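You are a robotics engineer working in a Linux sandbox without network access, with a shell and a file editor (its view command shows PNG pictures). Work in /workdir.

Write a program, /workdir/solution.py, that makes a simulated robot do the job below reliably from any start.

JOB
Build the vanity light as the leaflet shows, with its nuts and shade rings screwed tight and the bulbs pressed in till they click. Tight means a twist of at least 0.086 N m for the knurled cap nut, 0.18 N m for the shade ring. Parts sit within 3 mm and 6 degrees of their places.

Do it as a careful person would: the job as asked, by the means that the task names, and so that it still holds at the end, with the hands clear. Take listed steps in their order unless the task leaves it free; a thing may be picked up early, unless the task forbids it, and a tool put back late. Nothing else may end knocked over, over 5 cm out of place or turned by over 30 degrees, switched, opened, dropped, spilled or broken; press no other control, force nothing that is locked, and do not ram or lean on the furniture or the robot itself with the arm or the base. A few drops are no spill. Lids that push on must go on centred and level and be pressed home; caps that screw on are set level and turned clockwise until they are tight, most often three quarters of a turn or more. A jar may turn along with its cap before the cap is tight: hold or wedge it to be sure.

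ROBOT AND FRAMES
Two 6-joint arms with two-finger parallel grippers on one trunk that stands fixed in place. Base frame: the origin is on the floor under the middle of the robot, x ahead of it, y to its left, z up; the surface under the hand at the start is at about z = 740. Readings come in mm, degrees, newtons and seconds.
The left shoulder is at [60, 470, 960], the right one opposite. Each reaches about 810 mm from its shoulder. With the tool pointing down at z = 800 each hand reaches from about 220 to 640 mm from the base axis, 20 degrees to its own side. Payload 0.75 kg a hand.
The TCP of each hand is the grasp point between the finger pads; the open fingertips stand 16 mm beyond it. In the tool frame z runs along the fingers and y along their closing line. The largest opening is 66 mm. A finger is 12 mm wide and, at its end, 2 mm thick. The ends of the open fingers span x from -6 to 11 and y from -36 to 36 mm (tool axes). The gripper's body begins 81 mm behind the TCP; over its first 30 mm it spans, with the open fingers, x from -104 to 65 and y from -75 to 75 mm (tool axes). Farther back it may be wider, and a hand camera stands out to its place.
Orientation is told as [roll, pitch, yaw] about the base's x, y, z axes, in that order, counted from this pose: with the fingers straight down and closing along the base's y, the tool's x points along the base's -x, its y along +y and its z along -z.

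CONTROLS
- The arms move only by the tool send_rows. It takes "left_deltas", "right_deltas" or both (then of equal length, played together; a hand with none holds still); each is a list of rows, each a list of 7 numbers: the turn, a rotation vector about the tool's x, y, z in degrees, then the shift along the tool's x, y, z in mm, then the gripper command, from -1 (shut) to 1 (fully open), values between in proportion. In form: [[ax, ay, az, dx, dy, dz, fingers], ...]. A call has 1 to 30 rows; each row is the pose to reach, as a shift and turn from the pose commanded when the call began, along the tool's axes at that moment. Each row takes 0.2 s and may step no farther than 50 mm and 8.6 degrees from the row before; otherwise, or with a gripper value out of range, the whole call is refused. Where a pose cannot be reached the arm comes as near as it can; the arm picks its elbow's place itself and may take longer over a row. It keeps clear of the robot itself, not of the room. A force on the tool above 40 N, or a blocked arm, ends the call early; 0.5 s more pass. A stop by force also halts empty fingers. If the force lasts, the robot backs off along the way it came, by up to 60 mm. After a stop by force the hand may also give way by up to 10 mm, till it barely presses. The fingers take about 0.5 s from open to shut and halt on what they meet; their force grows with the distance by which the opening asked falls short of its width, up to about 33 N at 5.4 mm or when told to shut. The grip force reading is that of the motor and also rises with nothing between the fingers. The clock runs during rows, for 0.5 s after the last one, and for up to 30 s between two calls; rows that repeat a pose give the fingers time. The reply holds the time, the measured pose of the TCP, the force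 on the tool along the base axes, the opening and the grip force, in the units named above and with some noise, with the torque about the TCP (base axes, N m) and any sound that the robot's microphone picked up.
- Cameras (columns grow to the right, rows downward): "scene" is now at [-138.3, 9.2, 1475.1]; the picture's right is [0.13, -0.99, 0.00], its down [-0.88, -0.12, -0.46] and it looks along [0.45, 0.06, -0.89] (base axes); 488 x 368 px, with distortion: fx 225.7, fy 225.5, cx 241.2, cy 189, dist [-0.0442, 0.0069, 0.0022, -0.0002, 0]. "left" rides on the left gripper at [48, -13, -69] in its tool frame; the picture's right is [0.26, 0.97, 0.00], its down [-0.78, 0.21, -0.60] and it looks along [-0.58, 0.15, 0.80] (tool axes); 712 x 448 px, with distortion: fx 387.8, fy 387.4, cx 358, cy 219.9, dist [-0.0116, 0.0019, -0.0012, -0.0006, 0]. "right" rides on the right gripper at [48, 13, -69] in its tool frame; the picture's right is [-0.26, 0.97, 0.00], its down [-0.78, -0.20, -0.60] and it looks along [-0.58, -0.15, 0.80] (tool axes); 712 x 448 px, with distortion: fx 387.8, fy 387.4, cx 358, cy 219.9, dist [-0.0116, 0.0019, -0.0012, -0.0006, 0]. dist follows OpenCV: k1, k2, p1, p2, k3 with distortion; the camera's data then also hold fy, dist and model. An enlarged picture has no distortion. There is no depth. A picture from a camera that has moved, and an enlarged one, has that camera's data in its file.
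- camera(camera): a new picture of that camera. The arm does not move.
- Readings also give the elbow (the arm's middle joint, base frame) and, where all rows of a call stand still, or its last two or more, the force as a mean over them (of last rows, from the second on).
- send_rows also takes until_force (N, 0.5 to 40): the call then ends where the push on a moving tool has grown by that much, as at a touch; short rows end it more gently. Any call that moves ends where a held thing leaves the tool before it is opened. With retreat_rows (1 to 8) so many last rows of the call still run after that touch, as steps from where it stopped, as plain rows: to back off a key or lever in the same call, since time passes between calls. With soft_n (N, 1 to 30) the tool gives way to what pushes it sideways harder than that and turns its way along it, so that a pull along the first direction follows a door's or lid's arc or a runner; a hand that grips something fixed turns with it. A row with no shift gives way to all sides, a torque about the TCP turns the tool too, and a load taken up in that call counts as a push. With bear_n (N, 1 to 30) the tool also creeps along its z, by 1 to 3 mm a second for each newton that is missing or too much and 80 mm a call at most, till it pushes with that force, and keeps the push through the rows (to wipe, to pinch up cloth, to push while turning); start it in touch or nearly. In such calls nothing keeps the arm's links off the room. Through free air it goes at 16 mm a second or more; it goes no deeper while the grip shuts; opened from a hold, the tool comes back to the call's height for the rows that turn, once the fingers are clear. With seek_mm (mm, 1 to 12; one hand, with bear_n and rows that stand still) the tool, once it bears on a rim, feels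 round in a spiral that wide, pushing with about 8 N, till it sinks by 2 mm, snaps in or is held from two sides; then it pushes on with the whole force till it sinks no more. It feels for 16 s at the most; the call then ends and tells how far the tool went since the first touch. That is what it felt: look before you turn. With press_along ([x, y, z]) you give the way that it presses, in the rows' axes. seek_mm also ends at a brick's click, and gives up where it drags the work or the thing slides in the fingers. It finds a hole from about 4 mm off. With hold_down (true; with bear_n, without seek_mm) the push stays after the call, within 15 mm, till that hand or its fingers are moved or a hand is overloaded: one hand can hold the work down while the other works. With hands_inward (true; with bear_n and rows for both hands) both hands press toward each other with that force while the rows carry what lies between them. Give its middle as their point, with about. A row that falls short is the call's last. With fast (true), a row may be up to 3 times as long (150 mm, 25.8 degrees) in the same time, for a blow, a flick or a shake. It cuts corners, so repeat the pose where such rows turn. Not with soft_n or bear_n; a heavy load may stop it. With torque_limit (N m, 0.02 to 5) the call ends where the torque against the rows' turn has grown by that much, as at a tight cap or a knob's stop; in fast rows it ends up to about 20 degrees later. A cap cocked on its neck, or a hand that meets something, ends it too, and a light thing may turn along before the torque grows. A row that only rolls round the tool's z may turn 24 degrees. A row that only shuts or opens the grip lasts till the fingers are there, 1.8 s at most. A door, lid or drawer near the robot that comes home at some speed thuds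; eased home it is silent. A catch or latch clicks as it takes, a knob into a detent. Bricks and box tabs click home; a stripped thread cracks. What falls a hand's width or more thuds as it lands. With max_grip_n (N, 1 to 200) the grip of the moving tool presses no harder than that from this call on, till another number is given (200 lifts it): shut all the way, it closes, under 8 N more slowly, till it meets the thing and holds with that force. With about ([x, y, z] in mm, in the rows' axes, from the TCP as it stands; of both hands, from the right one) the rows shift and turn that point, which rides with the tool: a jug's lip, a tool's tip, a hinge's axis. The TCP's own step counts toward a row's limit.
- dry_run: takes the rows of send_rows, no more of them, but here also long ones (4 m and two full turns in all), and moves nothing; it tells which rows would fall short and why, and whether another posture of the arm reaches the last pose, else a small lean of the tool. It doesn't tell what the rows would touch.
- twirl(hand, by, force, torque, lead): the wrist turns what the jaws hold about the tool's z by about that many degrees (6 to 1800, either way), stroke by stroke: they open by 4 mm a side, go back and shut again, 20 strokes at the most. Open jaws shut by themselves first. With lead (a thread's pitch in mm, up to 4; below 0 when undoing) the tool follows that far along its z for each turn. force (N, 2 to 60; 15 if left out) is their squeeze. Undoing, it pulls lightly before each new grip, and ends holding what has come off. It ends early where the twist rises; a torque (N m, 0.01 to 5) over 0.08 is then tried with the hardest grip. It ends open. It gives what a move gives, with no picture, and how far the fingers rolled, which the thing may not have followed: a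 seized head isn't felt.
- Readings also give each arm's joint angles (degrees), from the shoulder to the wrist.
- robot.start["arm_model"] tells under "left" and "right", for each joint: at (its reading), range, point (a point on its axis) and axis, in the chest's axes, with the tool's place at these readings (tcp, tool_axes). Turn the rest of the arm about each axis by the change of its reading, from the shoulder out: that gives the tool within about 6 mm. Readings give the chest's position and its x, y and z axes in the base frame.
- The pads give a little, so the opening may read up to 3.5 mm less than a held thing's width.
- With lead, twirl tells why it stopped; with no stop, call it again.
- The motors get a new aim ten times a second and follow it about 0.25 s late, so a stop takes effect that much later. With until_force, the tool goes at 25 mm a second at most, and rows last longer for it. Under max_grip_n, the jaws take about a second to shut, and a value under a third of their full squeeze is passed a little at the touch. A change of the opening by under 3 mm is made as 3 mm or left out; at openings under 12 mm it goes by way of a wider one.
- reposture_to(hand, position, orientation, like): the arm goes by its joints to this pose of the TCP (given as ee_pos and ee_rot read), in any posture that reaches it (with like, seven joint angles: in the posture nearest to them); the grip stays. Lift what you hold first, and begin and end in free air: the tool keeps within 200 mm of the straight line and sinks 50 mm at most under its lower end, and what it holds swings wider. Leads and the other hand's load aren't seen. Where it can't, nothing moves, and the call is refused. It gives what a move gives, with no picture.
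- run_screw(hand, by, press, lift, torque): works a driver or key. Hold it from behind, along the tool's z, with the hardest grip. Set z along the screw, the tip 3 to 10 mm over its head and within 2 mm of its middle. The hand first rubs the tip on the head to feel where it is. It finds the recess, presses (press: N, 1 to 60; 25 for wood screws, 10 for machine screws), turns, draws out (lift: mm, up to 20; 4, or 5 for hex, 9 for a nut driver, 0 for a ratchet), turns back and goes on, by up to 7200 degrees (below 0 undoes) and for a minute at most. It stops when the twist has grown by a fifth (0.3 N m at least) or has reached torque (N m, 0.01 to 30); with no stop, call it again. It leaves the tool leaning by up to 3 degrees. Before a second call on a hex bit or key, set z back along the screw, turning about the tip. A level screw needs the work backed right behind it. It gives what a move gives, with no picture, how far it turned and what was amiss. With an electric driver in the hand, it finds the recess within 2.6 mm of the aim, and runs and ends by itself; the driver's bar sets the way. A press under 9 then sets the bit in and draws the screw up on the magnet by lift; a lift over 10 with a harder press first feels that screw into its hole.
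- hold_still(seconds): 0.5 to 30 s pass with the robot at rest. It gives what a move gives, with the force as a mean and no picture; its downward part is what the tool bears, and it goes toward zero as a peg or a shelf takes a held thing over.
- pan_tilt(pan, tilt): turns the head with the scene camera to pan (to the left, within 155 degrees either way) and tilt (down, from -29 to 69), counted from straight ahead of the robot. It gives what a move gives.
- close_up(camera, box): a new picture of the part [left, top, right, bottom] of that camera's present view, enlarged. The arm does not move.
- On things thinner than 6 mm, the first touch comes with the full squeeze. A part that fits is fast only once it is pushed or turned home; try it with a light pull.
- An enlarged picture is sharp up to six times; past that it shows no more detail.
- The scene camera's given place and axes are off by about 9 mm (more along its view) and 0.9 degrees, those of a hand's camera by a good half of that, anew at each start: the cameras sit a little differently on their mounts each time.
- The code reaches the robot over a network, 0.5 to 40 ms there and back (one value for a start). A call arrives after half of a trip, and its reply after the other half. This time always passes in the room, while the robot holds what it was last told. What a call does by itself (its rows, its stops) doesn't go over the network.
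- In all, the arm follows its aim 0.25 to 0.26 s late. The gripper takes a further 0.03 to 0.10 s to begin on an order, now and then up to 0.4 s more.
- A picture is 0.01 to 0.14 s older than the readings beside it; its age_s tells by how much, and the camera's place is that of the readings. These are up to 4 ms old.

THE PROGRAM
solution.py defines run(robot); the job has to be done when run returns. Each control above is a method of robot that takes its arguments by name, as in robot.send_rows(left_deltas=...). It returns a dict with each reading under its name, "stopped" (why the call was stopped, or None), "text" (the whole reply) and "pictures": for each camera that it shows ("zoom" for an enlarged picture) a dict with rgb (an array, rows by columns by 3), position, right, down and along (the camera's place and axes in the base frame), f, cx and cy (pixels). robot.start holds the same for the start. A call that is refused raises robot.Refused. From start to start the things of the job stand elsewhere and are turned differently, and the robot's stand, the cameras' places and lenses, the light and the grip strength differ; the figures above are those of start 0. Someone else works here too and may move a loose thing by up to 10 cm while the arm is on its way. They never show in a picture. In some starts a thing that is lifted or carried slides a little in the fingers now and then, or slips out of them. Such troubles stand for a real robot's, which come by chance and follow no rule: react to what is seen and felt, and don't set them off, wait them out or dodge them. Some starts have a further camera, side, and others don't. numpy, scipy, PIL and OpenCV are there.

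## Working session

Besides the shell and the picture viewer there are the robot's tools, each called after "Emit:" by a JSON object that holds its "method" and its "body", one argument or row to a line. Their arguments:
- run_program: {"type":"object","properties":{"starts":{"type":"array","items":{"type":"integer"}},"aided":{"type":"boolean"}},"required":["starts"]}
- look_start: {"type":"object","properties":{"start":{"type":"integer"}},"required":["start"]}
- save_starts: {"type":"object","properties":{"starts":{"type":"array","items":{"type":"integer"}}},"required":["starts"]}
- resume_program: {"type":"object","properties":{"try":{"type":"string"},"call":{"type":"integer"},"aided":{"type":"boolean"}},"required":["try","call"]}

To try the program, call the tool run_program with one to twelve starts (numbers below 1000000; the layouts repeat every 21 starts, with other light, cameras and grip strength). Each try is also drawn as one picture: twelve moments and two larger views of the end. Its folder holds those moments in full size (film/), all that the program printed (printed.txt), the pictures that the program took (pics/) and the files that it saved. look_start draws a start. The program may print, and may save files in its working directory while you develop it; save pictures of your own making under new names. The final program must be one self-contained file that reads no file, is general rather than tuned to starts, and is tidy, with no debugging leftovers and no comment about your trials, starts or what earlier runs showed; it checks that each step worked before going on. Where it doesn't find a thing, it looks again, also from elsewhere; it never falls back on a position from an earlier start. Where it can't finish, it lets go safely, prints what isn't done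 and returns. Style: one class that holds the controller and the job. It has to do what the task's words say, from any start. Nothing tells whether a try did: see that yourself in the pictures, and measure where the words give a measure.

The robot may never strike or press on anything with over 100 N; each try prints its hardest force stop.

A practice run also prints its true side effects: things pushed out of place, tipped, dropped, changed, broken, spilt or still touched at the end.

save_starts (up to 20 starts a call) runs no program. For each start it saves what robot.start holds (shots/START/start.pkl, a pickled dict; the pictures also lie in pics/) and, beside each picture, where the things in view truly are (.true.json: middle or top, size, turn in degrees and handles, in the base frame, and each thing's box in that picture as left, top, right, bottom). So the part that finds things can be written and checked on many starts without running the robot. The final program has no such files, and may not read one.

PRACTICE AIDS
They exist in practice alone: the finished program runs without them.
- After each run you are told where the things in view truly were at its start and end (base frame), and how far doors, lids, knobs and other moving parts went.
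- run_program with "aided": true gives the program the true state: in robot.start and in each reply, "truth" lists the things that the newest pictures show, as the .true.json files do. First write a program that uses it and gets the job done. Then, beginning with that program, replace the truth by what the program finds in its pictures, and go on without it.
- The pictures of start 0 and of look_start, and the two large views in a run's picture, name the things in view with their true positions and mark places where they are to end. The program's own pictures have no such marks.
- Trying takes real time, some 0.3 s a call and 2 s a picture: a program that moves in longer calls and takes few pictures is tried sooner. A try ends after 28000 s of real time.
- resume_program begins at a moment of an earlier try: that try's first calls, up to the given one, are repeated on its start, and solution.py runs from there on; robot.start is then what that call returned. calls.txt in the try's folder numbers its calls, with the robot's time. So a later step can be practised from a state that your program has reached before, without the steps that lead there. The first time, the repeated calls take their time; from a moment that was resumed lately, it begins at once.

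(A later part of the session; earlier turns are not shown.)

```bash
cd /workdir && cat src/things.py src/look.py
```

```text
# ---------------------------------------------------------------- the things (each from the middle of its foot)

def arc(radius, height, middle, first, count):
    return [(radius * math.cos(a), middle + height * math.sin(a)) for a in np.radians(np.linspace(first, 90, count))]


def tube(outer, inner, height):
    return lathe([(inner, 0), (outer, 0), (outer, height), (inner, height)], [0, 1, 2, 3], [1])


TABLE, MAT = 740.0, 749.0
SOCKETS, STUDS = (-140.0, 0.0, 140.0), (-70.0, 70.0)
SOCKET_TOP, STUD_TOP, BAR_TOP = 80.0, 49.5, 38.0
SOCKET = lathe([(0, 33.8), (16, 33.8), (16, 78), (14.2, 80), (11.8, 80), (10.4, 78.4), (10.4, 68.2), (0, 68.2)], [1, 2, 5, 6], [1])
STUD = lathe([(0, 33.8), (2.4, 33.8), (2.4, 48.5), (0, 48.5)], [2], [1])
WOOD, PLATE = block(447.3, 98.5, 0, 15.5), block(398, 46.4, 15.5, 33.8)
FIXTURE = ([(WOOD, pose()), (PLATE, pose())] + [(SOCKET, pose([0, y, 0])) for y in SOCKETS]
           + [(STUD, pose([0, y, 0])) for y in STUDS])
GLOBE = 51.6
SHAPES = {
    "bar": block(410, 56, 0, 22, holes=[(y, 17.0) for y in SOCKETS] + [(y, 3.6) for y in STUDS]),
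    "nut": lathe([(0, 0), (8.85, 0)] + arc(8.85, 6.5, 13.5, 0, 8), [1, 2], range(1, 9)),
    "cup": lathe([(16.5, 0), (23, 0), (26.9, 6), (26.9, 17.5), (16.5, 17.5)], [0, 2, 3, 4], [2]),
    "gasket": lathe([(16.7, 0), (25.1, 0), (25.1, 4), (16.7, 4)], [1, 2, 3], [1]),
    "shade": lathe([(17, 0), (30, 0), (42, 6), (51.7, 14), (58.8, 24), (61.4, 33.8), (58.5, 33.8), (55.8, 24), (48.2, 15),
                    (39, 8), (29, 4.4), (17, 4.4)], [0, 5, 11], [2, 3, 4]),
    "ring": tube(22.7, 17.6, 19.6),
    "bulb": lathe([(0, 0), (8.5, 0), (10, 1.5), (10, 12), (13.5, 12), (13.7, 23.7)] + arc(22.5, 22.5, GLOBE, -46.5, 15),
                  [1, 4, 6], [2, 4, 5], [(GLOBE, 22.5)]),
}
BALL = lathe(arc(22.5, 22.5, GLOBE, -90, 13), [], [], [(GLOBE, 22.5)])
STAND = tube(17.5, 11.5, 14)
PEG = lathe([(0, 0), (20.5, 0), (20.5, 8), (15.3, 8), (15.3, 14), (0, 14)], [], [])


def skin(shape, step):
    """Points on a shape's surface, or for a box on its top and bottom."""
    if shape.kind == "block":
        low, high = shape.lines.min((0, 1)), shape.lines.max((0, 1))
        return np.concatenate([box_points((low[0], high[0]), (low[1], high[1]), (z, z), step) for z in (low[2], high[2])])
    profile = np.concatenate([np.linspace(p, p + d, math.ceil(np.linalg.norm(d) / step), endpoint=False)
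                              for p, d in zip(shape.P, shape.D)])
    return np.concatenate([circle(r, step)[0] * r + UP * z for r, z in profile])


def across(height, pitches, pad=(3.0, FINGERTIP), cost=0.0):
    """Grips across a round part. The point pad (x, z) of the fingers comes to lie at that height of its axis;
    a pitch above zero leans the tool so that its camera is on top."""
    return [Record(T=pose(UP * height, spins(1, math.radians(pitch)) @ DOWN) @ pose([-pad[0], 0, -pad[1]]), cost=cost)
            for pitch in pitches]


def by_tips(pitches):
    """Grips across a flat ring, with the lowest corner of the fingertips just below its foot."""
    shifts = np.clip(0.15 * np.array(pitches), -3, 3)
    return [across(-1.5 + (5 - abs(shift)) * math.sin(math.radians(abs(pitch))), [pitch], (4.2 - shift, FINGERTIP))[0]
            for pitch, shift in zip(pitches, shifts)]


def by_wall(radius, height, lean, cost):
    """Grips on the wall of a dish, from outside, with the camera to either side."""
    return [Record(T=pose([radius, 0, height], spins(1, math.radians(lean)) @ spins(2, side * math.pi / 2) @ DOWN)
                   @ pose([-4, 0, -FINGERTIP]), cost=cost) for side in (1, -1)]


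PITCHES = (0, 10, -10, 20, -20, 28, -28, 35, -35, 42, -42, 48, -48)
FLAT = (80, -80, 90, -90, 100, -100, 110, -110, 120, -120, 130, -130)
STEEP = (53, -53, 58, -58, 62, -62, 66, -66, 70, -70)
# In the leaflet's order. posts: where along the fixture the parts go. entry, caught, rest, seat: the heights of a
# part's foot where it meets its post, below which it is safely on it, where it is let go, and where it ends.
# top: the height at which it is pushed home. opening, gaps: the fingers' gap on the way to a part, and its range on it.
KINDS = {
    "bar": Record(posts=(0.0,), entry=59.5, caught=45.0, rest=16.0, seat=16.0, top=BAR_TOP, opening=66, gaps=(50, 60),
                  grips=[Record(T=pose(UP * 22, spins(2, math.pi / 2) @ DOWN), cost=0.0)]),
    "nut": Record(posts=STUDS, entry=STUD_TOP, caught=47.0, rest=43.0, seat=BAR_TOP, top=None, opening=32, gaps=(12, 21.5),
                  grips=across(5, PITCHES) + across(10, PITCHES, cost=1.5) + across(7, STEEP + FLAT, (3, 13), 1.0)),
    "cup": Record(posts=SOCKETS, entry=SOCKET_TOP, caught=67.0, rest=BAR_TOP, seat=BAR_TOP, top=55.5, opening=66, gaps=(44, 57),
                  grips=across(9, PITCHES) + across(9, STEEP, cost=1.0)),
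    "gasket": Record(posts=SOCKETS, entry=SOCKET_TOP + 3, caught=86.0, rest=80.5, seat=55.5, top=59.5, opening=63, gaps=(15, 49.35),
                     grips=by_tips(PITCHES)),
    "shade": Record(posts=SOCKETS, entry=SOCKET_TOP, caught=68.0, rest=59.5, seat=59.5, top=64.0, opening=20, gaps=(1, 8),
                    grips=by_wall(57.3, 23.7, 18, 0.0) + by_wall(55.2, 21.0, 30, 2.0) + by_wall(55.2, 22.0, 42, 6.0)),
    "ring": Record(posts=SOCKETS, entry=SOCKET_TOP, caught=75.5, rest=71.0, seat=64.0, top=None, opening=59, gaps=(38, 49),
                   grips=across(8, PITCHES) + across(12, PITCHES[5:] + STEEP, cost=1.5)),
    "bulb": Record(posts=SOCKETS, entry=SOCKET_TOP, caught=76.0, rest=71.0, seat=68.2, top=None, opening=58, gaps=(38, 48.5),
                   grips=across(GLOBE, (0, -10, -20, -30, -37, -44, -51, -58, -65, -77, -90, -102, -114), (3, 8))
                   + across(GLOBE, (30, 40, 50, 60), (3, 8), 6.0)),
}
# grip: the usual and the greatest height of the fingertips above the foot. turns: about how many degrees it takes
# to the seat, with a grip of squeeze N. stop: the growth of the torque that ends a stroke there. tight: the reading
# that proves the part tight, with the wrist's friction and a margin (N m), which is neared by step degrees.
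THREADS = {"nut": Record(grip=(5.0, 11.0), opening=28, width=16.9, turns=2240, squeeze=15, stop=0.08, tight=0.18, step=5.0),
           "ring": Record(grip=(6.0, 15.0), opening=55, width=44.1, turns=1100, squeeze=10, stop=0.14, tight=0.3, step=2.5)}
# The ranges of lightness and yellowness that colour_of() gives for each kind.
COLOURS = {"bar": ((-0.6, 0.6), (0.1, 0.7)), "nut": ((-0.75, -0.05), (0, 0.85)), "cup": ((-0.7, 0.45), (0, 0.78)),
           "gasket": ((-1.4, -0.25), (-0.1, 0.65)), "shade": ((0, 0.8), (-0.1, 0.35)), "ring": ((-0.8, 0.3), (0.7, 1.9)),
           "bulb": ((-0.25, 0.7), (0, 0.5))}
# The mat and what is fixed on it, from the fixture's place at the start. The leaflet stands behind the mat.
MAT_SIDES, LEAFLET_SIDES, TABLE_SIDES = ((-160, 180), (-475, 475)), ((252, 420), (-222, 222)), ((-205, 330), (-700, 700))
BESIDE_MAT = ((-110, 130), (525, 590))
ON_MAT = [(STAND, pose([x, 440, 0])) for x in (-75, 10, 95)] + [(PEG, pose([130, y, 0])) for y in (45, 125, 205)]
MAP_CORNER, MAP_SIZE, CELL = np.array([100, -800]), (420, 950), 2.0
SHADES_ON = [Record(kind="shade", T=pose([0, y, KINDS["shade"].seat]), slot=True) for y in SOCKETS]
STAND_OFF, RELAY_COST = 60.0, 8.0
TILES = ((0, 0, 364, 229), (348, 0, 712, 229), (174, 200, 538, 429))


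def cells(X):
    """The cells of the height map that points lie over."""
    return tuple(np.clip(((X[..., k] - MAP_CORNER[k]) / CELL).astype(int), 0, MAP_SIZE[k] - 1) for k in (0, 1))


def overlap(heights, poses, points):
    """For each pose, how deep the lowest of the points that it carries lies in a height map."""
    X = points @ np.swapaxes(poses[..., :3, :3], -1, -2) + poses[..., None, :3, 3]
    return (heights[cells(X)] - X[..., 2]).max(-1)


def inside(X, sides, margin=0.0):
    (x0, x1), (y0, y1) = sides
    return (X[..., 0] > x0 - margin) & (X[..., 0] < x1 + margin) & (X[..., 1] > y0 - margin) & (X[..., 1] < y1 + margin)


def lying(kind, place, heading):
    """The pose of a nut, or of a bulb, that lies on its side over a place with its top toward heading."""
    shape, over = SHAPES[kind], BALL if kind == "bulb" else SHAPES[kind]
    R = spins(2, heading) @ spins(1, math.radians(77 if kind == "bulb" else 90))
    low = (shape.P[:, 1] * R[2, 2] - shape.P[:, 0] * abs(R[2, 0])).min()
    return pose(place - R @ over.middle * [1, 1, 0] - UP * low, R)


def lean_of(T):
    """How far a tool's pose leans from pointing straight down, in degrees."""
    return degrees_between(T[:3, 2], -UP)


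def tipped(kind, grip):
    """A part's pose over its resting one when it is let go. It may tip a little, so that the hand leans less."""
    tilt = math.radians(np.clip(lean_of(grip.T) - 35, 0, 25))
    return pose(UP * SHAPES[kind].size * math.sin(tilt), turn(unit(np.cross(grip.T[:3, 2], -UP)) * tilt))


def colour_of(view, shape, T, screens):
    """A solid's lightness against what is round it, its yellowness, and the lightness of what is round it
    against the bright parts of the picture, all as logarithms."""
    eye = view.T[:3, 3]
    X = carry(T, skin(shape, shape.size / 5))
    X = X + 0.8 * unit(eye - X)
    around = carry(T, shape.middle) + circle(shape.size, 3)[0] @ view.T[:3, :3].T * (1.15 * shape.size + 4)
    colours = []
    for points, solids in ((X, [(shape, T)] + screens), (around, view.screens)):
        uv = project(view, points)
        keep = (uv > 0).all(1) & (uv < view.size - 1).all(1)
        for solid, P in solids:
            keep[keep] = ~hides(solid, carry(inverse(P), points[keep]), carry(inverse(P), eye))
        colours.append(np.median(sample(view.image, uv[keep]) if keep.any() else view.image[::8, ::8].reshape(-1, 3), 0))
    own, ground = colours
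    return np.array([own[1] - ground[1], own[0] - own[2], ground[1] - np.percentile(view.image[::8, ::8, 1], 85)])

    # ------------------------------------------------------------ looking

    def snap(self, arm, box=None):
        """A picture from the hand, or an enlarged part of it."""
        if box is None:
            view = view_of(self.robot.camera(camera=arm.name)["pictures"][arm.name])
        else:
            view = view_of(self.robot.close_up(camera=arm.name, box=[float(v) for v in box])["pictures"]["zoom"])
        view.arm, view.q, view.gap, view.enlarged = arm, arm.q, arm.gap, box is not None
        return self.placed(view)

    def placed(self, view):
        """Gives a view its camera's pose and what blocks it, by the present calibration."""
        view.tool = self.tool(view.arm, view.q)
        view.T = view.tool @ view.arm.mount
        view.screens = [(solid, view.tool) for solid in finger_screens(view.gap)]
        return view

    def find_mount(self, arm, views):
        """Finds how the camera sits on the hand from where the fingers show."""
        rgb = np.median([view.rgb for view in views], 0).astype(np.uint8)
        still = [Record(**{**vars(view), "T": pose(), "screens": []}) for view in views]
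        blend = Record(**{**vars(still[0]), "image": smoothed(rgb)})
        solids = [(solid, inverse(camera_mount(arm.side))) for solid in fingers(views[0].gap)]
        starts = [(score, pose(np.r_[shift * (100 + depth) / blend.f, depth])) for depth in range(-16, 17, 4)
                  for score, shift in scored_shifts(blend, edges_of(blend, [(s, shifted(T, UP * depth)) for s, T in solids]), 90, 2)]
        fits = [fit_body([blend], solids, T, spread_of(6, 0.6), reaches=(14, 8, 4, 2), prior=pose())
                for _, T in sorted(starts, key=lambda start: -start[0])[:8]]
        fit = fit_body(still, solids, max(fits, key=lambda f: f.score).T, spread_of(5, 0.5), reaches=(4, 2, 2), prior=pose())
        arm.mount = camera_mount(arm.side) @ inverse(fit.T)
        return fit.score

    def pose_of(self, part):
        """Where a part is: on the fixture, in a hand or by itself."""
        arm = next((arm for arm in self.arms if arm.held and arm.held.part is part), None)
        return self.tool(arm) @ arm.held.T if arm else self.fixture @ part.T if part.slot else part.T

    def landmarks(self):
        """The solids that show the fixture's place, in its frame; how far each can be trusted, since some parts
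        sit with play; and the parts that only hide them."""
        marks, trust, screens = list(FIXTURE), [1.0] * len(FIXTURE), []
        for part in self.parts:
            if part.slot and part.slot.done and part.kind not in ("bar", "cup"):
                marks.append((SHAPES[part.kind], part.T))
                trust.append(1.0 if part.kind in THREADS else 0.12)
            else:
                screens.append((SHAPES[part.kind], self.pose_of(part)))
        return marks, np.array(trust), screens

    def fit_fixture(self, view, guesses, spread, radius):
        """The best fit of the fixture within radius pixels of any guessed pose, or None if it is out of sight."""
        marks, trust, screens = self.landmarks()
        starts = []
        for T in guesses:
            edges = edges_of(view, [(shape, T @ P) for shape, P in marks], screens + view.screens, 7)
            if len(edges.X) >= 25:
                middle, share = edges.X.mean(0), min(1, len(edges.X) / 200) ** 0.3
                starts += [(score * share, shifted(T, on_level(view, project(view, middle) + shift, middle[2]) - middle), T)
                           for score, shift in (scored_shifts(view, edges, radius, 2) if radius > 16 else [(1, 0)])]
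        fits = [fit_body([view], marks, start, spread, screens, (12, 8, 4, 2), T, trust)
                for _, start, T in sorted(starts, key=lambda start: -start[0])[:4]]
        return max(fits, key=lambda fit: fit.score * min(1, fit.count / 200) ** 0.3, default=None)

    def sight_fixture(self, view, least=25, score=0.38):
        """Fits the fixture near where it is expected, and learns from that. Tells whether it was there,
        or None if too little of it is in sight."""
        J, scatter = self.sighting_model(view)
        spread = 3 * (J @ self.doubt @ J.T + scatter)
        edges = edges_of(view, [(shape, self.fixture @ T) for shape, T in FIXTURE], view.screens, 10)
        rows = normal_rows(view, edges, self.fixture[:3, 3])
        radius = min(2 * math.sqrt(((rows @ spread) * rows).sum(1).max(initial=0)), 70)
        yaws = (0, -0.05, 0.05) if spread[5, 5] > 0.04 ** 2 else (0,)
        fit = self.fit_fixture(view, [moved(self.fixture, [0, 0, 0, 0, 0, yaw]) for yaw in yaws], spread, radius)
        if fit is None or fit.count < least:
            self.note('    fixture hidden')  #dbg
            return None
        if fit.score < score:
            self.note('    fixture not seen %.2f n%d' % (fit.score, fit.count))  #dbg
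            return False
        self.calibrate(view, fit)
        return True

    def fit_part(self, view, kind, guesses, spread, slack, screens=(), tries=3, squash=1.0):
        """The best fit of a part to a view, from the likeliest of the guessed poses and their shifts by up to slack mm.
        squash scales the part along its y."""
        shape, starts, screens, form = SHAPES[kind], [], list(screens), np.diag([1, squash, 1, 1])
        for T in guesses:
            middle = carry(T, shape.middle)
            edges, scale = edges_of(view, [(shape, T @ form)], screens + view.screens), carry(inverse(view.T), middle)[2] / view.f[0]
            for score, shift in scored_shifts(view, edges, slack / scale, 2) if len(edges.X) > 10 else []:
                starts.append((score * len(edges.X) ** 0.15, pose(middle + view.T[:3, :2] @ shift * scale, T), pose(middle, T)))
        fits = [fit_body([view], [(shape, pose(-shape.middle) @ form)], start, spread, screens, (8, 5, 3, 2), prior)
                for _, start, prior in sorted(starts, key=lambda start: -start[0])[:tries]]
        fit = max(fits, key=lambda fit: fit.score * fit.count ** 0.15, default=Record(T=guesses[0] @ pose(shape.middle), score=0.0, count=0))
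        fit.T = fit.T @ pose(-shape.middle)
        return self.judged(fit, view, kind, screens)

    @staticmethod
    def judged(fit, view, kind, screens):
        """Gives a fit its worth, which also counts its colour and how much of the part shows."""
        shape = SHAPES[kind]
        fit.kind, fit.view, fit.place = kind, view, carry(fit.T, shape.middle)
        step = 5 * max(np.linalg.norm(fit.place - view.T[:3, 3]) - 0.5 * min(shape.size, 100), 40) / view.f[0]
        fit.share = fit.count / len(outline(shape, carry(inverse(fit.T), view.T[:3, 3]), step)[0])
        colour, (low, high) = colour_of(view, shape, fit.T, screens + view.screens), np.transpose([*COLOURS[kind], (-0.9, 9)])
        odd = np.linalg.norm(colour - np.clip(colour, low, high))
        near = np.linalg.norm(fit.place - view.T[:3, 3]) < 220
        shown = min(1, fit.share / (0.45 if kind == "bar" else 0.65) * (1 + 0.3 * near))
        fit.worth = fit.score * shown ** 0.6 / (1 + (odd / (0.9 if near else 0.3)) ** 2)
        return fit

    def sight_load(self, view):
        """Measures how the part lies in the fingers. If that is not nearly as it was thought, the way has to be planned anew."""
        held = view.arm.held
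        kind, was = held.part.kind, held.T
        axes = np.kron(np.eye(2), view.tool[:3, :3])
        spread = axes @ spread_of([2.5, 1.0 + 3 * (kind == "shade"), 2.5], [2.5 + 2.5 * (kind == "shade"), 5, 2.5]) @ axes.T
        rolls, squash = np.arange(-2, 3) * 0.12 if kind == "shade" else (0,), min((view.gap + 1) / 50.2, 1) if kind == "gasket" else 1
        fits = []
        for swings, slack in ((2, 6), (7, 14)):
            guesses = [view.tool @ pose([3, 0, 12], turn([a, 0.15 * b, 0])) @ pose([-3, 0, -12]) @ was
                       for a in rolls for b in range(-swings, swings + 1)]
            fits.append(self.fit_part(view, kind, guesses, spread, slack, tries=5, squash=squash))
            if fits[-1].score > 0.55:
                break
        fit = max(fits, key=lambda fit: fit.score)
        self.note('    load %.2f n%d' % (fit.score, fit.count), difference(inverse(view.tool) @ fit.T, held.T) * D6, 'at', (inverse(view.tool) @ fit.T)[:3, 3], 'gap', view.gap)  #dbg
        if fit.score > 0.35:
            held.T = inverse(view.tool) @ fit.T
        if fit.score <= 0.35 or degrees_between(was[:3, 2], held.T[:3, 2]) > 10:
            held.misses += 1
            raise Hitch(f"the {kind} lies otherwise in the fingers")

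    def sight_post(self, view, slot):
        """The best fit of a slot's part to its post, and its height there. A gasket may hang on the socket's edge."""
        spec = KINDS[slot.kind]
        guesses = [pose([0, slot.y, z]) for z in np.arange(spec.seat, spec.entry + 1, 5)]
        if slot.kind == "gasket":
            guesses += [pose([0, slot.y, 72], turn(0.47 * R[:, 0])) for R in spins(2, np.arange(8) * math.pi / 4)]
        fit = self.fit_part(view, slot.kind, [self.fixture @ T for T in guesses], spread_of([1, 1, 4], [3, 3, 1]), 2,
                            self.in_the_way(self.standing(slot.part)))
        fit.height = fit.T[2, 3] - MAT
        self.note('    seat %.2f %.2f n%d' % (fit.worth, fit.score, fit.count), (inverse(self.fixture) @ fit.T)[:3, 3] - [0, slot.y, 0], 'tilt %.1f' % degrees_between(fit.T[:3, 2], UP), 'want', spec.seat)  #dbg
        return fit
```

```bash
cd /workdir && cat src/survey.py src/plan.py
```

```text
    # ------------------------------------------------------------ finding the things

    def find_fixture(self, views):
        """Finds the fixture with no knowledge of its place, and calibrates the arms that see it."""
        guesses = [pose([x, y, MAT], spins(2, yaw)) for x in (430, 510) for y in range(-100, 501, 75) for yaw in (-0.06, 0, 0.06)]
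        fits = [(self.fit_fixture(view, guesses, spread_of(25, 4), 45), view) for view in views]
        fits = sorted(((fit, view) for fit, view in fits if fit), key=lambda pair: -pair[0].score * min(1, pair[0].count / 300) ** 0.5)
        if not fits or fits[0][0].score < 0.5 or fits[0][0].count < 150:
            raise Hitch("the fixture was not found")
        fit, view = fits[0]
        self.fixture = self.mat = pose([*fit.T[:2, 3], MAT], spins(2, rotvec(fit.T)[2]))
        self.calibrate(view, fit)
        for _, view in fits[1:]:
            self.sight_fixture(self.placed(view), least=100)

    def past_mat(self, place):
        """How far a place lies beyond the mat's nearest edge (below zero on the mat), and the way out there."""
        x, y, _ = carry(inverse(self.mat), place)
        (x0, x1), (y0, y1) = MAT_SIDES
        beyond = [x - x1, y - y1, x0 - x, y0 - y]
        return max(beyond), self.mat[:3, :3] @ spins(2, np.argmax(beyond) * math.pi / 2)[:, 0]

    def rests(self, kind, place, slack):
        """The ways in which a part may rest with its middle (a bulb's globe) within slack of a place."""
        beyond, out = self.past_mat(place)
        foot, shape = np.r_[place[:2], MAT if beyond < 0 else TABLE], SHAPES[kind]
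        if kind == "bar":
            return [pose(foot, self.mat[:3, :3] @ spins(2, yaw)) for yaw in np.radians([0, -5, 5, -10, 10])]
        if kind == "bulb":
            return [lying(kind, foot, heading) for heading in np.arange(24) * math.pi / 12]
        if kind == "gasket" and any(s is PEG and np.linalg.norm(carry(self.mat, T[:3, 3]) - foot) < 12 + slack for s, T in ON_MAT):
            return [pose(foot + UP * 8)]
        poses, radius = [pose(foot)], shape.P[1, 0]
        if kind == "nut":
            return poses + [lying(kind, foot, heading) for heading in np.arange(8) * math.pi / 4]
        if -6 - slack < beyond < radius + 6 + slack:
            tilt = math.atan2(MAT - TABLE, radius + np.clip(beyond, 0.2 * radius, 0.8 * radius))
            R = turn(np.cross(UP, out) * tilt)
            poses.append(pose([*(place - R @ shape.middle)[:2], TABLE + radius * math.sin(tilt)], R))
        return poses

    def in_the_way(self, parts):
        """The solids of the fixture, of the stands and of these parts."""
        return ([(shape, self.fixture @ T) for shape, T in FIXTURE] + [(shape, self.mat @ T) for shape, T in ON_MAT if shape is STAND]
                + [(SHAPES[part.kind], self.pose_of(part)) for part in parts])

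    def open_ground(self, view, screens):
        """A copy of a view whose edge maps hold only what shows on the open table, and a mask of that."""
        maps = view_maps(view)
        uv = np.stack(np.meshgrid(*(np.arange(0, n, 4.0) for n in view.size)), -1)
        X = on_level(view, uv, MAT + 4).reshape(-1, 3)
        own = carry(inverse(self.mat), X)
        free = inside(own, TABLE_SIDES) & ~inside(own, LEAFLET_SIDES) & (carry(inverse(view.T), X)[:, 2] > 0)
        for shape, T in screens + view.screens:
            free[free] = ~hides(shape, carry(inverse(T), X[free]), carry(inverse(T), view.T[:3, 3]))
        free = cv2.erode(cv2.resize(free.reshape(uv.shape[:2]).astype(np.uint8), maps.shape[:0:-1]), np.ones((3, 3), np.uint8)) > 0
        return Record(**{**vars(view), "maps": np.where(free, maps, np.float32(0.25)), "free": free})

    def glimpses(self, view, kind):
        """Where a view of the open ground may show a part of this kind: pairs of score and place."""
        shape, found, r = BALL if kind == "bulb" else SHAPES[kind], [], 44
        busy = cv2.boxFilter((view.maps.max(0) > 0.6).astype(np.float32), -1, (r + 8, r + 8), normalize=False)
        for v in range(r, view.size[1], 2 * r - 6):
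            for u in range(r, view.size[0], 2 * r - 6):
                place = on_level(view, [u, v], MAT + 10)
                if busy[v // 2, u // 2] < 12 or not inside(carry(inverse(self.mat), place), TABLE_SIDES, 60):
                    continue
                poses = self.rests(kind, place, 1.4 * r * np.linalg.norm(place - view.T[:3, 3]) / view.f[0])
                for T in poses[:1] if kind in ("nut", "bulb") else poses:
                    middle = carry(T, shape.middle)
                    edges = edges_of(view, [(shape, T)])
                    if len(edges.X) > (120 if kind == "bar" else 12):
                        found += [(score, on_level(view, project(view, middle) + shift, middle[2]))
                                  for score, shift in scored_shifts(view, edges, r, 2) if score > 0.45]
        return found

    def sightings(self, grounds, kind, screens):
        """The likeliest parts of a kind in views of the open ground, each judged by all views that show it."""
        glimpses = sorted(((score, place, view) for view in grounds for score, place in self.glimpses(view, kind)), key=lambda g: -g[0])
        tried, fits = [], []
        for _, place, view in glimpses:
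            if len(tried) < 26 and sum(np.linalg.norm((place - other)[:2]) < 16 for other in tried) < 2:
                tried.append(place)
                fits.append(self.fit_part(view, kind, self.rests(kind, place, 10), self.spread_at_rest(kind, place), 8, screens))
        best = []
        for fit in sorted(fits, key=lambda fit: -fit.worth):
            if fit.worth > 0.45 and all(np.linalg.norm(fit.place - other.place) > 16 for other in best):
                best.append(fit)
        for fit in best:
            spread, alike = self.spread_at_rest(kind, fit.place), [fit]
            for view in grounds:
                if view is not fit.view and len(edges_of(view, [(SHAPES[kind], fit.T)], screens + view.screens).X) > 0.3 * fit.count:
                    alike.append(self.fit_part(view, kind, [fit.T], spread, 15, screens, tries=2))
            mean = np.average([other.score for other in alike], weights=[other.share ** 2 + 1e-6 for other in alike])
            vars(fit).update(vars(max(alike, key=lambda other: other.worth)))
            fit.worth *= (mean / fit.score) ** (1.5 if kind == "bar" else 0.5)
        return best

    def missing(self, kind):
        return len(KINDS[kind].posts) - sum(part.kind == kind for part in self.parts)

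    def take_stock(self, views, least):
        """Finds missing parts in views of the table, the larger ones first, if their worth is at least that."""
        for kinds in (("bar", "shade"), ("cup", "gasket", "ring"), ("bulb",), ("nut",)):
            screens, kinds = self.in_the_way(self.standing()), [kind for kind in kinds if self.missing(kind)]
            grounds = [self.open_ground(view, screens) for view in views if kinds and view.enlarged == (kinds == ["nut"])]
            fits = [fit for kind in kinds for fit in self.sightings(grounds, kind, screens) if inside(carry(inverse(self.mat), fit.place), TABLE_SIDES)]
            for fit in fits:
                fit.worth *= 0.8 ** sum(kind == fit.kind and np.linalg.norm(place - fit.place) < 20 for kind, place in self.phantoms)
            for fit in sorted(fits, key=lambda fit: -fit.worth):
                apart = all(np.linalg.norm((carry(part.T, SHAPES[part.kind].middle) - fit.place)[:2])
                            > 0.6 * (min(SHAPES[part.kind].size, 40) + min(SHAPES[fit.kind].size, 40)) for part in self.parts if not part.slot)
                if apart and fit.worth > (0.5 if self.missing(fit.kind) else 0.62): self.note('  stock', fit.kind, fit.place.round(), '%.2f %.2f' % (fit.worth, fit.score), 'tilt %.0f' % degrees_between(fit.T[:3, 2], UP), '' if self.missing(fit.kind) else 'SPARE')  #dbg
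                if self.missing(fit.kind) and fit.worth > least and apart:
                    self.parts.append(Record(kind=fit.kind, T=fit.T, slot=None, failed=[]))

    def forget(self, part):
        """Strikes off a part that is not where it was thought to be."""
        self.last_seen[part.kind] = self.pose_of(part)[:3, 3]
        self.parts = [other for other in self.parts if other is not part]
        if part.slot:
            part.slot.part, part.slot.done = None, False

    def viewpoint(self, arm, place, twist=0.0):
        """A pose from which the hand's camera has a place and what is round it in view."""
        out = (place - arm.shoulder) * [1, 1, 0]
        position = arm.shoulder + unit(out) * np.clip(np.linalg.norm(out) - 100, 220, 490) + UP * 40
        return pose(position, spins(2, math.atan2(out[1], out[0]) + twist) @ DOWN)

    def nearest_arm(self, place):
        return min(self.arms, key=lambda arm: np.linalg.norm(place - arm.shoulder))

    def survey(self):
        """Both hands sweep the table with their cameras, to find the cameras' mounts, the fixture and the parts."""
        views, (x, z) = [], next(self.survey_lines)
        for ys in ((700, -340), (450, -200), (200, -80)):
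            stops = [(arm, pose([x, y, z], spins(2, math.radians(-15 * arm.side)) @ DOWN)) for arm, y in zip(self.arms, ys)]
            if all(arm.sure for arm in self.arms):
                self.follow(*[(arm, self.straight(arm, T)) for arm, T in stops])
            for arm, T in stops:
                if not arm.sure:
                    self.jump(arm, T)
            views += [self.snap(arm, box) for arm in self.arms for box in (None,) + TILES]
        whole = [view for view in views if not view.enlarged]
        for arm in self.arms:
            score = self.find_mount(arm, [view for view in whole if view.arm is arm])
            self.note('mount %.2f' % score)  #dbg
            if score < 0.45:
                raise Hitch("the fingers were not found in the hand's pictures")
        self.find_fixture([self.placed(view) for view in whole])
        for arm in self.arms:
            if not arm.error.any():
                self.look_at_fixture(arm)
        self.take_stock([self.placed(view) for view in views], 0.55)

    def look_at_fixture(self, arm):
        """Looks for the fixture from above, where it is expected and then all round, from one viewpoint after another."""
        points = [self.viewpoint(arm, carry(self.fixture, [0, y, 0]), twist) for y in (-140, 0, 140) for twist in (0, -0.6, 0.6)]
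        for T in sorted(points, key=lambda T: self.blur(arm, T, self.fixture[:3, 3]))[:4]:
            self.fly(arm, T, None if arm.held else OPENING)
            view = self.snap(arm)
            if self.sight_fixture(view, least=80, score=0.5):
                return
            guesses = [moved(self.fixture, [x, y, 0, 0, 0, yaw]) for x in (-70, 0, 70) for y in (-70, 0, 70) for yaw in np.arange(-3, 4) * 0.07]
            fit = self.fit_fixture(view, guesses, spread_of([25, 25, 5], [2, 2, 4]), 60)
            if fit and fit.score > 0.5 and fit.count > 120:
                return self.calibrate(view, fit)
        raise Hitch("the fixture was not found")

    def search(self, kind, near=None):
        """Looks for a missing part from one viewpoint after another, first near where it was last seen."""
        views, count = [], self.missing(kind)
        places = carry(self.mat, box_points((-110, 170), (-600, 600), (0, 0), 280))
        stops = [(place, 0) for place in sorted(places, key=lambda place: np.linalg.norm(place - (self.mat[:3, 3] if near is None else near)))]
        for place, twist in ([] if near is None else [(near, 0), (near, 0.7), (near, -0.7)]) + stops:
            arm = self.nearest_arm(place)
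            self.note('SEARCH', kind, place, twist)  #dbg
            self.fly(arm, self.viewpoint(arm, place, twist), OPENING)
            fresh = [self.snap(arm, box) for box in (None,) + TILES * (kind == "nut")]
            self.sight_fixture(fresh[0], least=100)
            views += fresh
            self.take_stock([self.placed(view) for view in fresh], 0.66)
            for slot in self.slots:
                if slot.kind == kind and not slot.part and self.missing(kind) == count and self.is_due(kind):
                    if max(self.sight_post(view, slot).worth for view in fresh) > 0.66:
                        self.parts.append(Record(kind=kind, T=None, slot=None, failed=[]))
                        self.mount(self.parts[-1], slot)
            if self.missing(kind) < count:
                return
        self.take_stock(views, 0.52)
        if self.missing(kind) == count:
            raise Hitch(f"a {kind} was not found")

    def is_due(self, kind):
        return kind == next(slot.kind for slot in self.slots if not slot.done)

    def spread_at_rest(self, kind, place, shift=10.0):
        """How far a resting part's pose may be from a guess."""
        edge = -15 < self.past_mat(place)[0] < 40 and kind != "bar"
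        tilt = 7 if edge or kind == "bulb" else 1.5
        return spread_of([shift, shift, 4 if edge else 2.5], [tilt, tilt, 4 if kind == "bar" else 15])

    # ------------------------------------------------------------ planning

    def standing(self, without=None):
        """The parts that are in no hand."""
        return [part for part in self.parts if part is not without and not any(arm.held and arm.held.part is part for arm in self.arms)]

    def relief(self, parts):
        """Height maps of the table with these parts: one with room for the fingers, one with room for the hand."""
        solids = self.in_the_way(parts) + [(shape, self.mat @ T) for shape, T in ON_MAT if shape is PEG]
        heights = np.full(MAP_SIZE, TABLE, np.float32)
        (front, back), width = LEAFLET_SIDES
        for (xs, ys), z in [(MAT_SIDES, MAT)] + [(((x, back), width), MAT + 1.8 * (x - front)) for x in range(front, back - 20, 8)]:
            corners = carry(self.mat, [(xs[i], ys[j], 0) for i, j in ((0, 0), (0, 1), (1, 1), (1, 0))])
            cv2.fillConvexPoly(heights, np.column_stack(cells(corners)[::-1]).astype(np.int32), z)
        for shape, T in solids:
            if not hasattr(shape, "skin"):
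                shape.skin = skin(shape, 3.5)
            X = carry(T, shape.skin)
            np.maximum.at(heights, cells(X), X[:, 2])
        tight, wide = (cv2.dilate(heights, cv2.getStructuringElement(cv2.MORPH_ELLIPSE, (n, n))) for n in (5, 13))
        return Record(tight=tight, wide=wide)

    def effort(self, arm, poses, opening, ground):
        """How awkward it is for the arm to take the tool through poses (an array: steps, choices, 4, 4).
        The first step is where the work is done."""
        q, distance = self.joints(arm, poses)
        able = ((q > LIMITS[0]) & (q < LIMITS[1])).all((0, -1)) & (distance < REACH).all(0) & (np.ptp(q[..., 5], axis=0) < 1)
        q, distance, poses = q[0, able], distance[:, able], poses[:, able]
        touch = np.maximum(overlap(ground.tight, poses, finger_points(opening)), 0).max(0, initial=0)
        knock = np.maximum(overlap(ground.wide, poses, BODY) + 8, 0).max(0, initial=0)
        lean = np.degrees(np.arccos(np.clip(-poses[0, :, 2, 2], -1, 1)))
        cost = np.full(able.shape, np.inf)
        cost[able] = (np.maximum(distance[0] - 530, 0) ** 2 / 400 + np.maximum(distance.max(0) - 575, 0) / 6 + (lean / 28) ** 2
                      + np.maximum(0.6 - q[:, 4], 0) * 10 + 0.7 * abs(q[:, 3]) + 0.25 * abs(q[:, 5]) + np.maximum(abs(q[:, 5]) - 2.6, 0) * 10
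                      + np.where(touch < 14, touch, 4 * touch) + 0.7 * knock + np.maximum(knock - 10, 0) * 3)
        return cost

    def stances(self, arm, kind, P, grips, ground, rises=None):
        """For each grip, the cost of the best way to hold a part at P, and the part's pose spun for that way.
        The hand comes along its fingers; with rises, it also comes down from those heights."""
        angles = np.radians(np.arange(0, 360, 180 if kind == "bar" else 10))
        spun = np.array([P @ pose(R=R) for R in spins(2, angles)])
        T = (spun[:, None] @ np.array([grip.T for grip in grips])).reshape(-1, 4, 4)
        steps = [T, T @ pose([0, 0, -25]), T @ pose([0, 0, -STAND_OFF])] + [pose(UP * rise) @ T for rise in rises or ()]
        cost = self.effort(arm, np.array(steps), KINDS[kind].opening, ground).reshape(len(angles), -1)
        return cost.min(0), spun[cost.argmin(0)]

    def slot_options(self, arm, kind, grips, ground):
        spec, options = KINDS[kind], []
        for slot in self.slots:
            if slot.kind == kind and slot.part is None:
                cost, poses = self.stances(arm, kind, self.fixture @ pose([0, slot.y, spec.rest]), grips, ground,
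                                           [spec.entry - spec.rest + 25])
                options.append(Record(cost=1.3 * cost, poses=poses, slot=slot))
        return options

    def resting_places(self, kind, arms, ground, lie=False):
        """Free places within reach of these arms, as poses of a part that stands or lies there."""
        X, room = [], []
        for sides, level in [(MAT_SIDES, MAT)] + [(BESIDE_MAT, TABLE)] * (kind == "bulb"):
            X.append(carry(self.mat, box_points(*sides, (level - MAT,) * 2, 12)))
            room.append(cv2.distanceTransform((abs(ground.tight - level) < 2).astype(np.uint8), cv2.DIST_L2, 5)[cells(X[-1])] * CELL)
        X, room = np.concatenate(X), np.concatenate(room) - {"bulb": 45, "bar": 100}.get(kind, SHAPES[kind].size)
        if kind == "bulb":
            room = np.minimum(room, (carry(inverse(self.mat), X)[:, 0] - TABLE_SIDES[0][0] - 90) / 2)
        far = np.array([np.linalg.norm((X - arm.shoulder)[:, :2], axis=1) for arm in arms])
        cost = (np.maximum(abs(far - 400) - 90, 0) ** 2).sum(0) / 2000 + np.maximum(30 - room, 0) / 4 + 1e3 * (room < 6)
        places = []
        while len(places) < (2 if lie else 4) and cost.min() < 100:
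            places.append(X[np.argmin(cost)])
            cost[np.linalg.norm(X - places[-1], axis=1) < 50] = np.inf
        if lie:
            return [lying(kind, place, heading) for place in places for heading in np.arange(8) * math.pi / 4]
        return [pose(place, self.mat) for place in places]

    def relay_options(self, arm, kind, grips, ground):
        """Places where the arm can put a part down so that it, or the other arm, takes it from there to a slot."""
        options, own = [], KINDS[kind].grips
        lie = kind == "bulb" or min(lean_of(grip.T) for grip in grips) > 74
        tips = np.array([pose() if lie else tipped(kind, grip) for grip in grips])
        grips = [Record(T=tip @ grip.T) for tip, grip in zip(tips, grips)]
        for taker in self.arms:
            onward = np.min([option.cost for option in self.slot_options(taker, kind, own, ground)], 0) + [g.cost for g in own]
            useful = [grip for grip, cost in zip(own, onward) if cost < 40]
            for P in self.resting_places(kind, (arm, taker), ground, lie) if useful else ():
                then = (self.stances(taker, kind, P, useful, ground)[0] + onward[onward < 40]).min()
                if then < 60:
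                    cost, poses = self.stances(arm, kind, P, grips, ground, [30])
                    options.append(Record(cost=cost + then + RELAY_COST, poses=poses @ tips, slot=None))
        return options

    def cheapest(self, arm, part, grips, before, early, beat=np.inf):
        """The best grip and goal, given what each grip has cost before: a slot, or else a place on the way.
        A part that is taken early goes to a place that stays in reach when the shades are on."""
        ground = self.relief(self.standing(part) + (SHADES_ON if early else []))
        chosen = np.flatnonzero(before < before.min() + 20)
        grips, before = [grips[k] for k in chosen], before[chosen]
        options = [] if early else self.slot_options(arm, part.kind, grips, ground)
        if before.min() + RELAY_COST + 2 < min([beat] + [(option.cost + before).min() for option in options]):
            options += self.relay_options(arm, part.kind, grips, ground)
        if not options:
            return Record(cost=np.inf)
        option = min(options, key=lambda option: (option.cost + before).min())
        k = np.argmin(option.cost + before)
        return Record(cost=option.cost[k] + before[k], grip=chosen[k], goal=option.poses[k], slot=option.slot)

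    def grip_costs(self, arm, part, ground):
        grips = KINDS[part.kind].grips
        cost, poses = self.stances(arm, part.kind, part.T, grips, ground)
        return cost + [grip.cost + 3 * part.failed.count(k) + 2 * len(part.failed) for k, grip in enumerate(grips)], poses

    def plan_pick(self, parts, early):
        """Which of these parts to take next, with which arm and how."""
        choices, best = [], Record(cost=np.inf)
        for part in parts:
            ground = self.relief(self.standing(part))
            choices += [(arm, part, *self.grip_costs(arm, part, ground)) for arm in self.arms]
        for arm, part, cost, poses in sorted(choices, key=lambda choice: choice[2].min()):
            if cost.min() < best.cost:
                way = self.cheapest(arm, part, KINDS[part.kind].grips, cost, early, best.cost)
                if way.cost < best.cost:
                    best = Record(cost=way.cost, arm=arm, part=part, grip=way.grip, P=poses[way.grip], way=way)
        return best

    def shut_in(self):
        """The loose rings that would be much harder to take once the shades are on."""
        rings = []
        for ring in self.loose("ring"):
            others = [part for part in self.standing(ring) if part.kind != "shade"]
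            now, later = (min(self.grip_costs(arm, ring, self.relief(parts))[0].min() for arm in self.arms)
                          for parts in (self.standing(ring), others + SHADES_ON))
            if later > now + RELAY_COST:
                rings.append(ring)
        return rings

    def perched(self):
        """The bulbs whose globes lie so near the mat's edge that they may roll off it."""
        return [bulb for bulb in self.loose("bulb") if not bulb.failed and -28 < self.past_mat(carry(bulb.T, UP * GLOBE))[0] < 8]

    def loose(self, kind):
        return [part for part in self.parts if part.kind == kind and not part.slot]

    def blur(self, arm, T, point):
        """How far off a point of the fixture may be after a look from the tool pose T."""
        marks, trust, _ = self.landmarks()
        screens = [(SHAPES[part.kind], self.pose_of(part)) for part in self.standing() if not part.slot or part.kind in ("bar", "cup")]
        screens += [(solid, T) for solid in finger_screens(arm.gap)]
        if arm.held:
            screens.append((SHAPES[arm.held.part.kind], T @ arm.held.T))
        view = Record(**{**vars(arm.lens), "T": T @ arm.mount})
        edges = edges_of(view, [(shape, self.fixture @ P) for shape, P in marks], screens, 10)
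        rows = normal_rows(view, edges, point)
        doubt = np.linalg.inv(rows.T * trust[edges.owner] @ rows / 8 + np.linalg.inv(spread_of(2, 0.5)))
        return math.sqrt(doubt[0, 0] + doubt[1, 1])

    def lookout(self, arm, hover, slot):
        """A pose near the one over a post, from which the post's place can be told best."""
        post, ground = carry(self.fixture, [0, slot.y, KINDS[slot.kind].entry]), self.relief(self.standing())
        sideways = [np.zeros(3)] + [spins(2, k * math.pi / 4)[:, 0] * way for way in (45, 90) for k in range(8)]
        best = (np.inf, shifted(hover, UP * 30))
        for shift in [side + UP * rise for side in sideways for rise in (25, 55)]:
            way = np.array([shifted(hover, shift * [t, t, 1]) for t in (1, 0.5, 0)])
            cost = self.effort(arm, way[:, None], arm.gap, ground)[0] / 30 + np.linalg.norm(shift) / 250
            if cost < best[0] and overlap(ground.tight, way @ arm.held.T, skin(SHAPES[slot.kind], 12)).max() < -10:
                best = min(best, (cost + self.blur(arm, way[0], post), way[0]), key=lambda pair: pair[0])
        return best[1]

    def over_post(self, slot, height):
        """An arm, and a pose for it with the fingertips at that height of a post and the last joint's axis
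        through the post there, as upright as the reach allows."""
        point = carry(self.fixture, [0, slot.y, height])
        arm = self.nearest_arm(point)
        bearing = math.atan2(*(point - arm.shoulder)[1::-1])
        for lean in np.radians(np.arange(0, 25, 0.5)):
            T = pose(point, spins(2, bearing) @ spins(1, -lean) @ DOWN) @ pose([0, 0, -FINGERTIP]) @ moved(pose(), arm.error[12:])
            if self.joints(arm, T)[1] < 590:
                return arm, T
        raise Hitch("the fixture is out of reach")
```

```bash
cd /workdir && cat src/vision.py | head -150; cat harness.py d1.py build.py
```

```text
import itertools
import math
import re
from types import SimpleNamespace as Record

import cv2
import numpy as np
from scipy.spatial import ConvexHull
from scipy.spatial.transform import Rotation

cv2.setNumThreads(1)
UP = np.array([0.0, 0.0, 1.0])


# ---------------------------------------------------------------- poses (4 x 4, mm and radians)

def unit(v):
    v = np.asarray(v, float)
    return v / np.maximum(np.linalg.norm(v, axis=-1, keepdims=True), 1e-12)


def turn(rotvec):
    return cv2.Rodrigues(np.asarray(rotvec, float))[0]


def rotvec(R):
    return Rotation.from_matrix(R[:3, :3]).as_rotvec()


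def pose(position=(0, 0, 0), R=None):
    T = np.eye(4)
    T[:3, 3] = position
    if R is not None:
        T[:3, :3] = R[:3, :3]
    return T


def inverse(T):
    return np.linalg.inv(T)


def carry(T, points):
    return np.asarray(points, float) @ T[:3, :3].T + T[:3, 3]


def shifted(T, by):
    return pose(T[:3, 3] + by, T)


def swing(a, b):
    """The smallest rotation that takes direction a to direction b."""
    a, b = unit(a), unit(b)
    axis = np.cross(a, b)
    if np.linalg.norm(axis) < 1e-9 and a @ b < 0:
        axis = np.cross(a, np.eye(3)[np.argmin(abs(a))])
        return turn(unit(axis) * math.pi)
    return turn(unit(axis) * math.atan2(np.linalg.norm(axis), a @ b))


def degrees_between(a, b):
    return math.degrees(math.acos(np.clip(unit(a) @ unit(b), -1, 1)))


def difference(A, B):
    """Shift and rotation vector from pose B to pose A, in their common frame."""
    return np.r_[A[:3, 3] - B[:3, 3], rotvec(A[:3, :3] @ B[:3, :3].T)]


def moved(T, step):
    """The inverse of difference: T shifted, and turned about its own origin."""
    return pose(T[:3, 3] + step[:3], turn(step[3:]) @ T[:3, :3])


def lever(arm):
    """Takes a shift and turn at one point to the shift and turn at another, arm away from it."""
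    B = np.eye(6)
    B[:3, 3:] = np.cross(np.eye(3), arm).T
    return B


def too_long(rows):
    """Whether any of these rows steps farther than a plain row may."""
    rows = np.vstack([np.zeros(7), rows])
    turns = Rotation.from_rotvec(rows[:, :3], degrees=True)
    return (np.linalg.norm(np.diff(rows[:, 3:6], axis=0), axis=1).max() > 49.5
            or np.degrees((turns[:-1].inv() * turns[1:]).magnitude()).max() > 8.5)


# ---------------------------------------------------------------- shapes

def lathe(profile, rims, walls, balls=()):
    """A solid of revolution about z. The profile (r, z) runs anticlockwise; rims lists the corners that show
    as edges, walls the segments whose outline shows, balls the heights and radii of its spheres."""
    P = np.array(profile, float)
    D = np.roll(P, -1, 0) - P
    N = unit(np.c_[D[:, 1], -D[:, 0]])
    return Record(kind="lathe", P=P, D=D, N=N, rims=list(rims), walls=list(walls), balls=list(balls),
                  middle=np.array([0, 0, (P[:, 1].min() + P[:, 1].max()) / 2]),
                  size=math.hypot(P[:, 0].max(), np.ptp(P[:, 1]) / 2))


def block(length, width, low, high, holes=(), feet=True):
    """A box along y, with round holes (y, radius) in its top."""
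    x, y = width / 2, length / 2
    ring = [(-x, -y), (x, -y), (x, y), (-x, y)]
    lines = []
    for a, b in zip(ring, ring[1:] + ring[:1]):
        lines += [((*a, high), (*b, high)), ((*a, low), (*a, high))]
        if feet:
            lines.append(((*a, low), (*b, low)))
    return Record(kind="block", lines=np.array(lines, float), holes=list(holes), top=high,
                  normals=np.r_[np.eye(3), -np.eye(3)], offsets=np.array([x, y, high, x, y, -low]),
                  middle=np.array([0, 0, (low + high) / 2]), size=math.hypot(x, y, (high - low) / 2))


def hull(corners, lines=()):
    """A convex solid; lines are the pairs of corners whose edge shows."""
    corners = np.array(corners, float)
    faces = np.unique(ConvexHull(corners).equations.round(6), axis=0)
    middle = (corners.min(0) + corners.max(0)) / 2
    return Record(kind="block", lines=corners[np.array(lines, int).reshape(-1, 2)], holes=[], normals=faces[:, :3],
                  offsets=-faces[:, 3], middle=middle, size=np.linalg.norm(corners - middle, axis=1).max())


def circle(radius, step):
    a = np.linspace(0, 2 * math.pi, int(np.clip(2 * math.pi * radius / step, 12, 120)), endpoint=False)
    return np.c_[np.cos(a), np.sin(a), 0 * a], np.c_[-np.sin(a), np.cos(a), 0 * a]


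def outline(shape, eye, step):
    """Points on a shape's edges as seen from eye: places, tangents and the way out of the solid."""
    found = []
    if shape.kind == "block":
        for a, b in shape.lines:
            n = max(int(np.linalg.norm(b - a) / (1.5 * step)), 1)
            X = a + (b - a) * ((np.arange(n) + 0.5) / n)[:, None]
            found.append((X, np.tile(unit(b - a), (n, 1)), 0 * X))
        for y, radius in shape.holes:
            out, along = circle(radius, step)
            found.append((out * radius + [0, y, shape.top], along, 0 * out))
    else:
        for i in shape.rims:
            (r, z), n = shape.P[i], unit(shape.N[i] + shape.N[i - 1])
            out, along = circle(r, step)
            found.append((out * r + [0, 0, z], along, out * n[0] + UP * n[1]))
        for z, radius in shape.balls:
            sine, R = radius / max(np.linalg.norm(eye - UP * z), radius), swing(UP, eye - UP * z)
            out, along = circle(radius, step)
            out = (out * math.sqrt(1 - sine ** 2) + UP * sine) @ R.T
            found.append((UP * z + out * radius, along @ R.T, out))
import os, pickle, time, traceback
class Logged:
    """dev only: logs all calls (pictures without pixels: they lie in pics/)"""
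    def __init__(self, robot):
        self.r=robot; self.start=robot.start; self.Refused=robot.Refused; self.log=[]; self.job=None; self.notes=open('notes.txt','w'); self.t=robot.start.get('time_s',0); self.n=0; self.t0=time.time()
    def strip(self,r): return {**r,'pictures':{c:{a:b for a,b in p.items() if a!='rgb'} for c,p in r['pictures'].items()}}
    def note(self,*a): print(f'[{self.n} {self.t:.1f}]',*a,file=self.notes,flush=True)
    def __getattr__(self,n):
        f=getattr(self.r,n)
        def call(**k):
            try: r=f(**k)
            except self.Refused as e: self.note('REFUSED',n,e); raise
            self.t=r.get('time_s',self.t); self.n+=1
            st={a.name:dict(aim=None if a.aim is None else a.aim.copy(),way=a.way.copy(),lead=a.lead.copy(),asked=getattr(a,'asked',None),before=a.q.copy()) for a in self.job.arms} if self.job else None
            self.log.append((n,k,self.strip(r),st))
            if r.get('truth'): self.truth=r['truth']
            if r['stopped']: self.note('STOPPED',n,r['stopped'])
            for line in r['text'].split('\n'):
                if n not in('camera','close_up') and not line.startswith(('time_s','left_','right_','chest','head pan','left joints','right joints','stops so far','stopped in')) and line.strip(): self.note('   >',n,line[:400])
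            return r
        return call
    def save(self): pickle.dump((self.strip(self.start),self.log),open('log.pkl','wb')); self.note('real seconds',round(time.time()-self.t0))
    def keep(self):
        pickle.dump({k:v for k,v in vars(self.job).items() if k not in('robot','note','reply','survey_lines')},open(f'state_{self.n}.pkl','wb')); self.note('KEPT',self.n)
def run(robot):
    np.set_printoptions(precision=2,suppress=True,linewidth=200)
    r=Logged(robot)
    if 'RESUME' in globals():
        job=Dev.__new__(Dev); job.robot=r; r.n=RESUME[1]
        if os.path.exists(f'/workdir/runs/{RESUME[0]}/state_{r.n}.pkl'):
            vars(job).update(pickle.load(open(f'/workdir/runs/{RESUME[0]}/state_{r.n}.pkl','rb'))); job.reply=robot.start
    else: job=Dev(r)
    r.job=job; job.note=r.note
    try: job.main()
    except Exception:
        r.note(traceback.format_exc()); print(traceback.format_exc()[-300:])
    finally: r.save()
NAMES={'bar':'cover bar','nut':'cap nut','cup':'socket cup','gasket':'gasket','shade':'dish','ring':'shade ring','bulb':'bulb'}
class Dev(VanityLight):
    def told(self,arm,T):
        q,d=self.joints(arm,T); return 'lean %.0f d %.0f q456 %s'%(degrees_between(T[:3,2],-UP),d,np.degrees(q[3:]).round())
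    def advance(self,kind):
        self.robot.keep(); super().advance(kind)
    def true(self,kind,T):
        c=carry(T,SHAPES[kind].middle); L=[t for t in self.robot.__dict__.get('truth',[]) if NAMES[kind] in t['name']]
        if L:
            t=min(L,key=lambda t:np.linalg.norm(c-t['centre'])); self.note('      TRUE',t['centre'],'tilt',t['tilt'],'est-true',(c-t['centre']).round(1))
    def sight_post(self,view,slot):
        fit=super().sight_post(view,slot); self.true(slot.kind,fit.T); return fit
    def forget(self,part):
        self.note('FORGET',part.kind,self.pose_of(part)[:3,3]); self.true(part.kind,self.pose_of(part)); super().forget(part)
    def main(self): self.work()
"""python3 build.py [dev files...]: concatenates the parts into lib.py and solution.py. 'lib': only lib.py; 'final': no debug lines"""
import sys,os
parts=['vision','arms','things','job','look','survey','plan','work']
s=''.join(open(f'/workdir/src/{p}.py').read().rstrip('\n')+'\n' for p in parts if os.path.exists(f'/workdir/src/{p}.py'))
dbg="\n\nD6=np.array([1,1,1,57.3,57.3,57.3])\nVanityLight.note=lambda *a:None\n"
open('/workdir/lib.py','w').write(s+dbg)
if sys.argv[1:]==['final']:
    open('/workdir/solution.py','w').write(''.join(l for l in s.splitlines(True) if not l.rstrip().endswith('#dbg')))
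elif sys.argv[1:]!=['lib']:
    open('/workdir/solution.py','w').write(s+dbg+''.join('\n\n'+open(f).read() for f in sys.argv[1:]))
```

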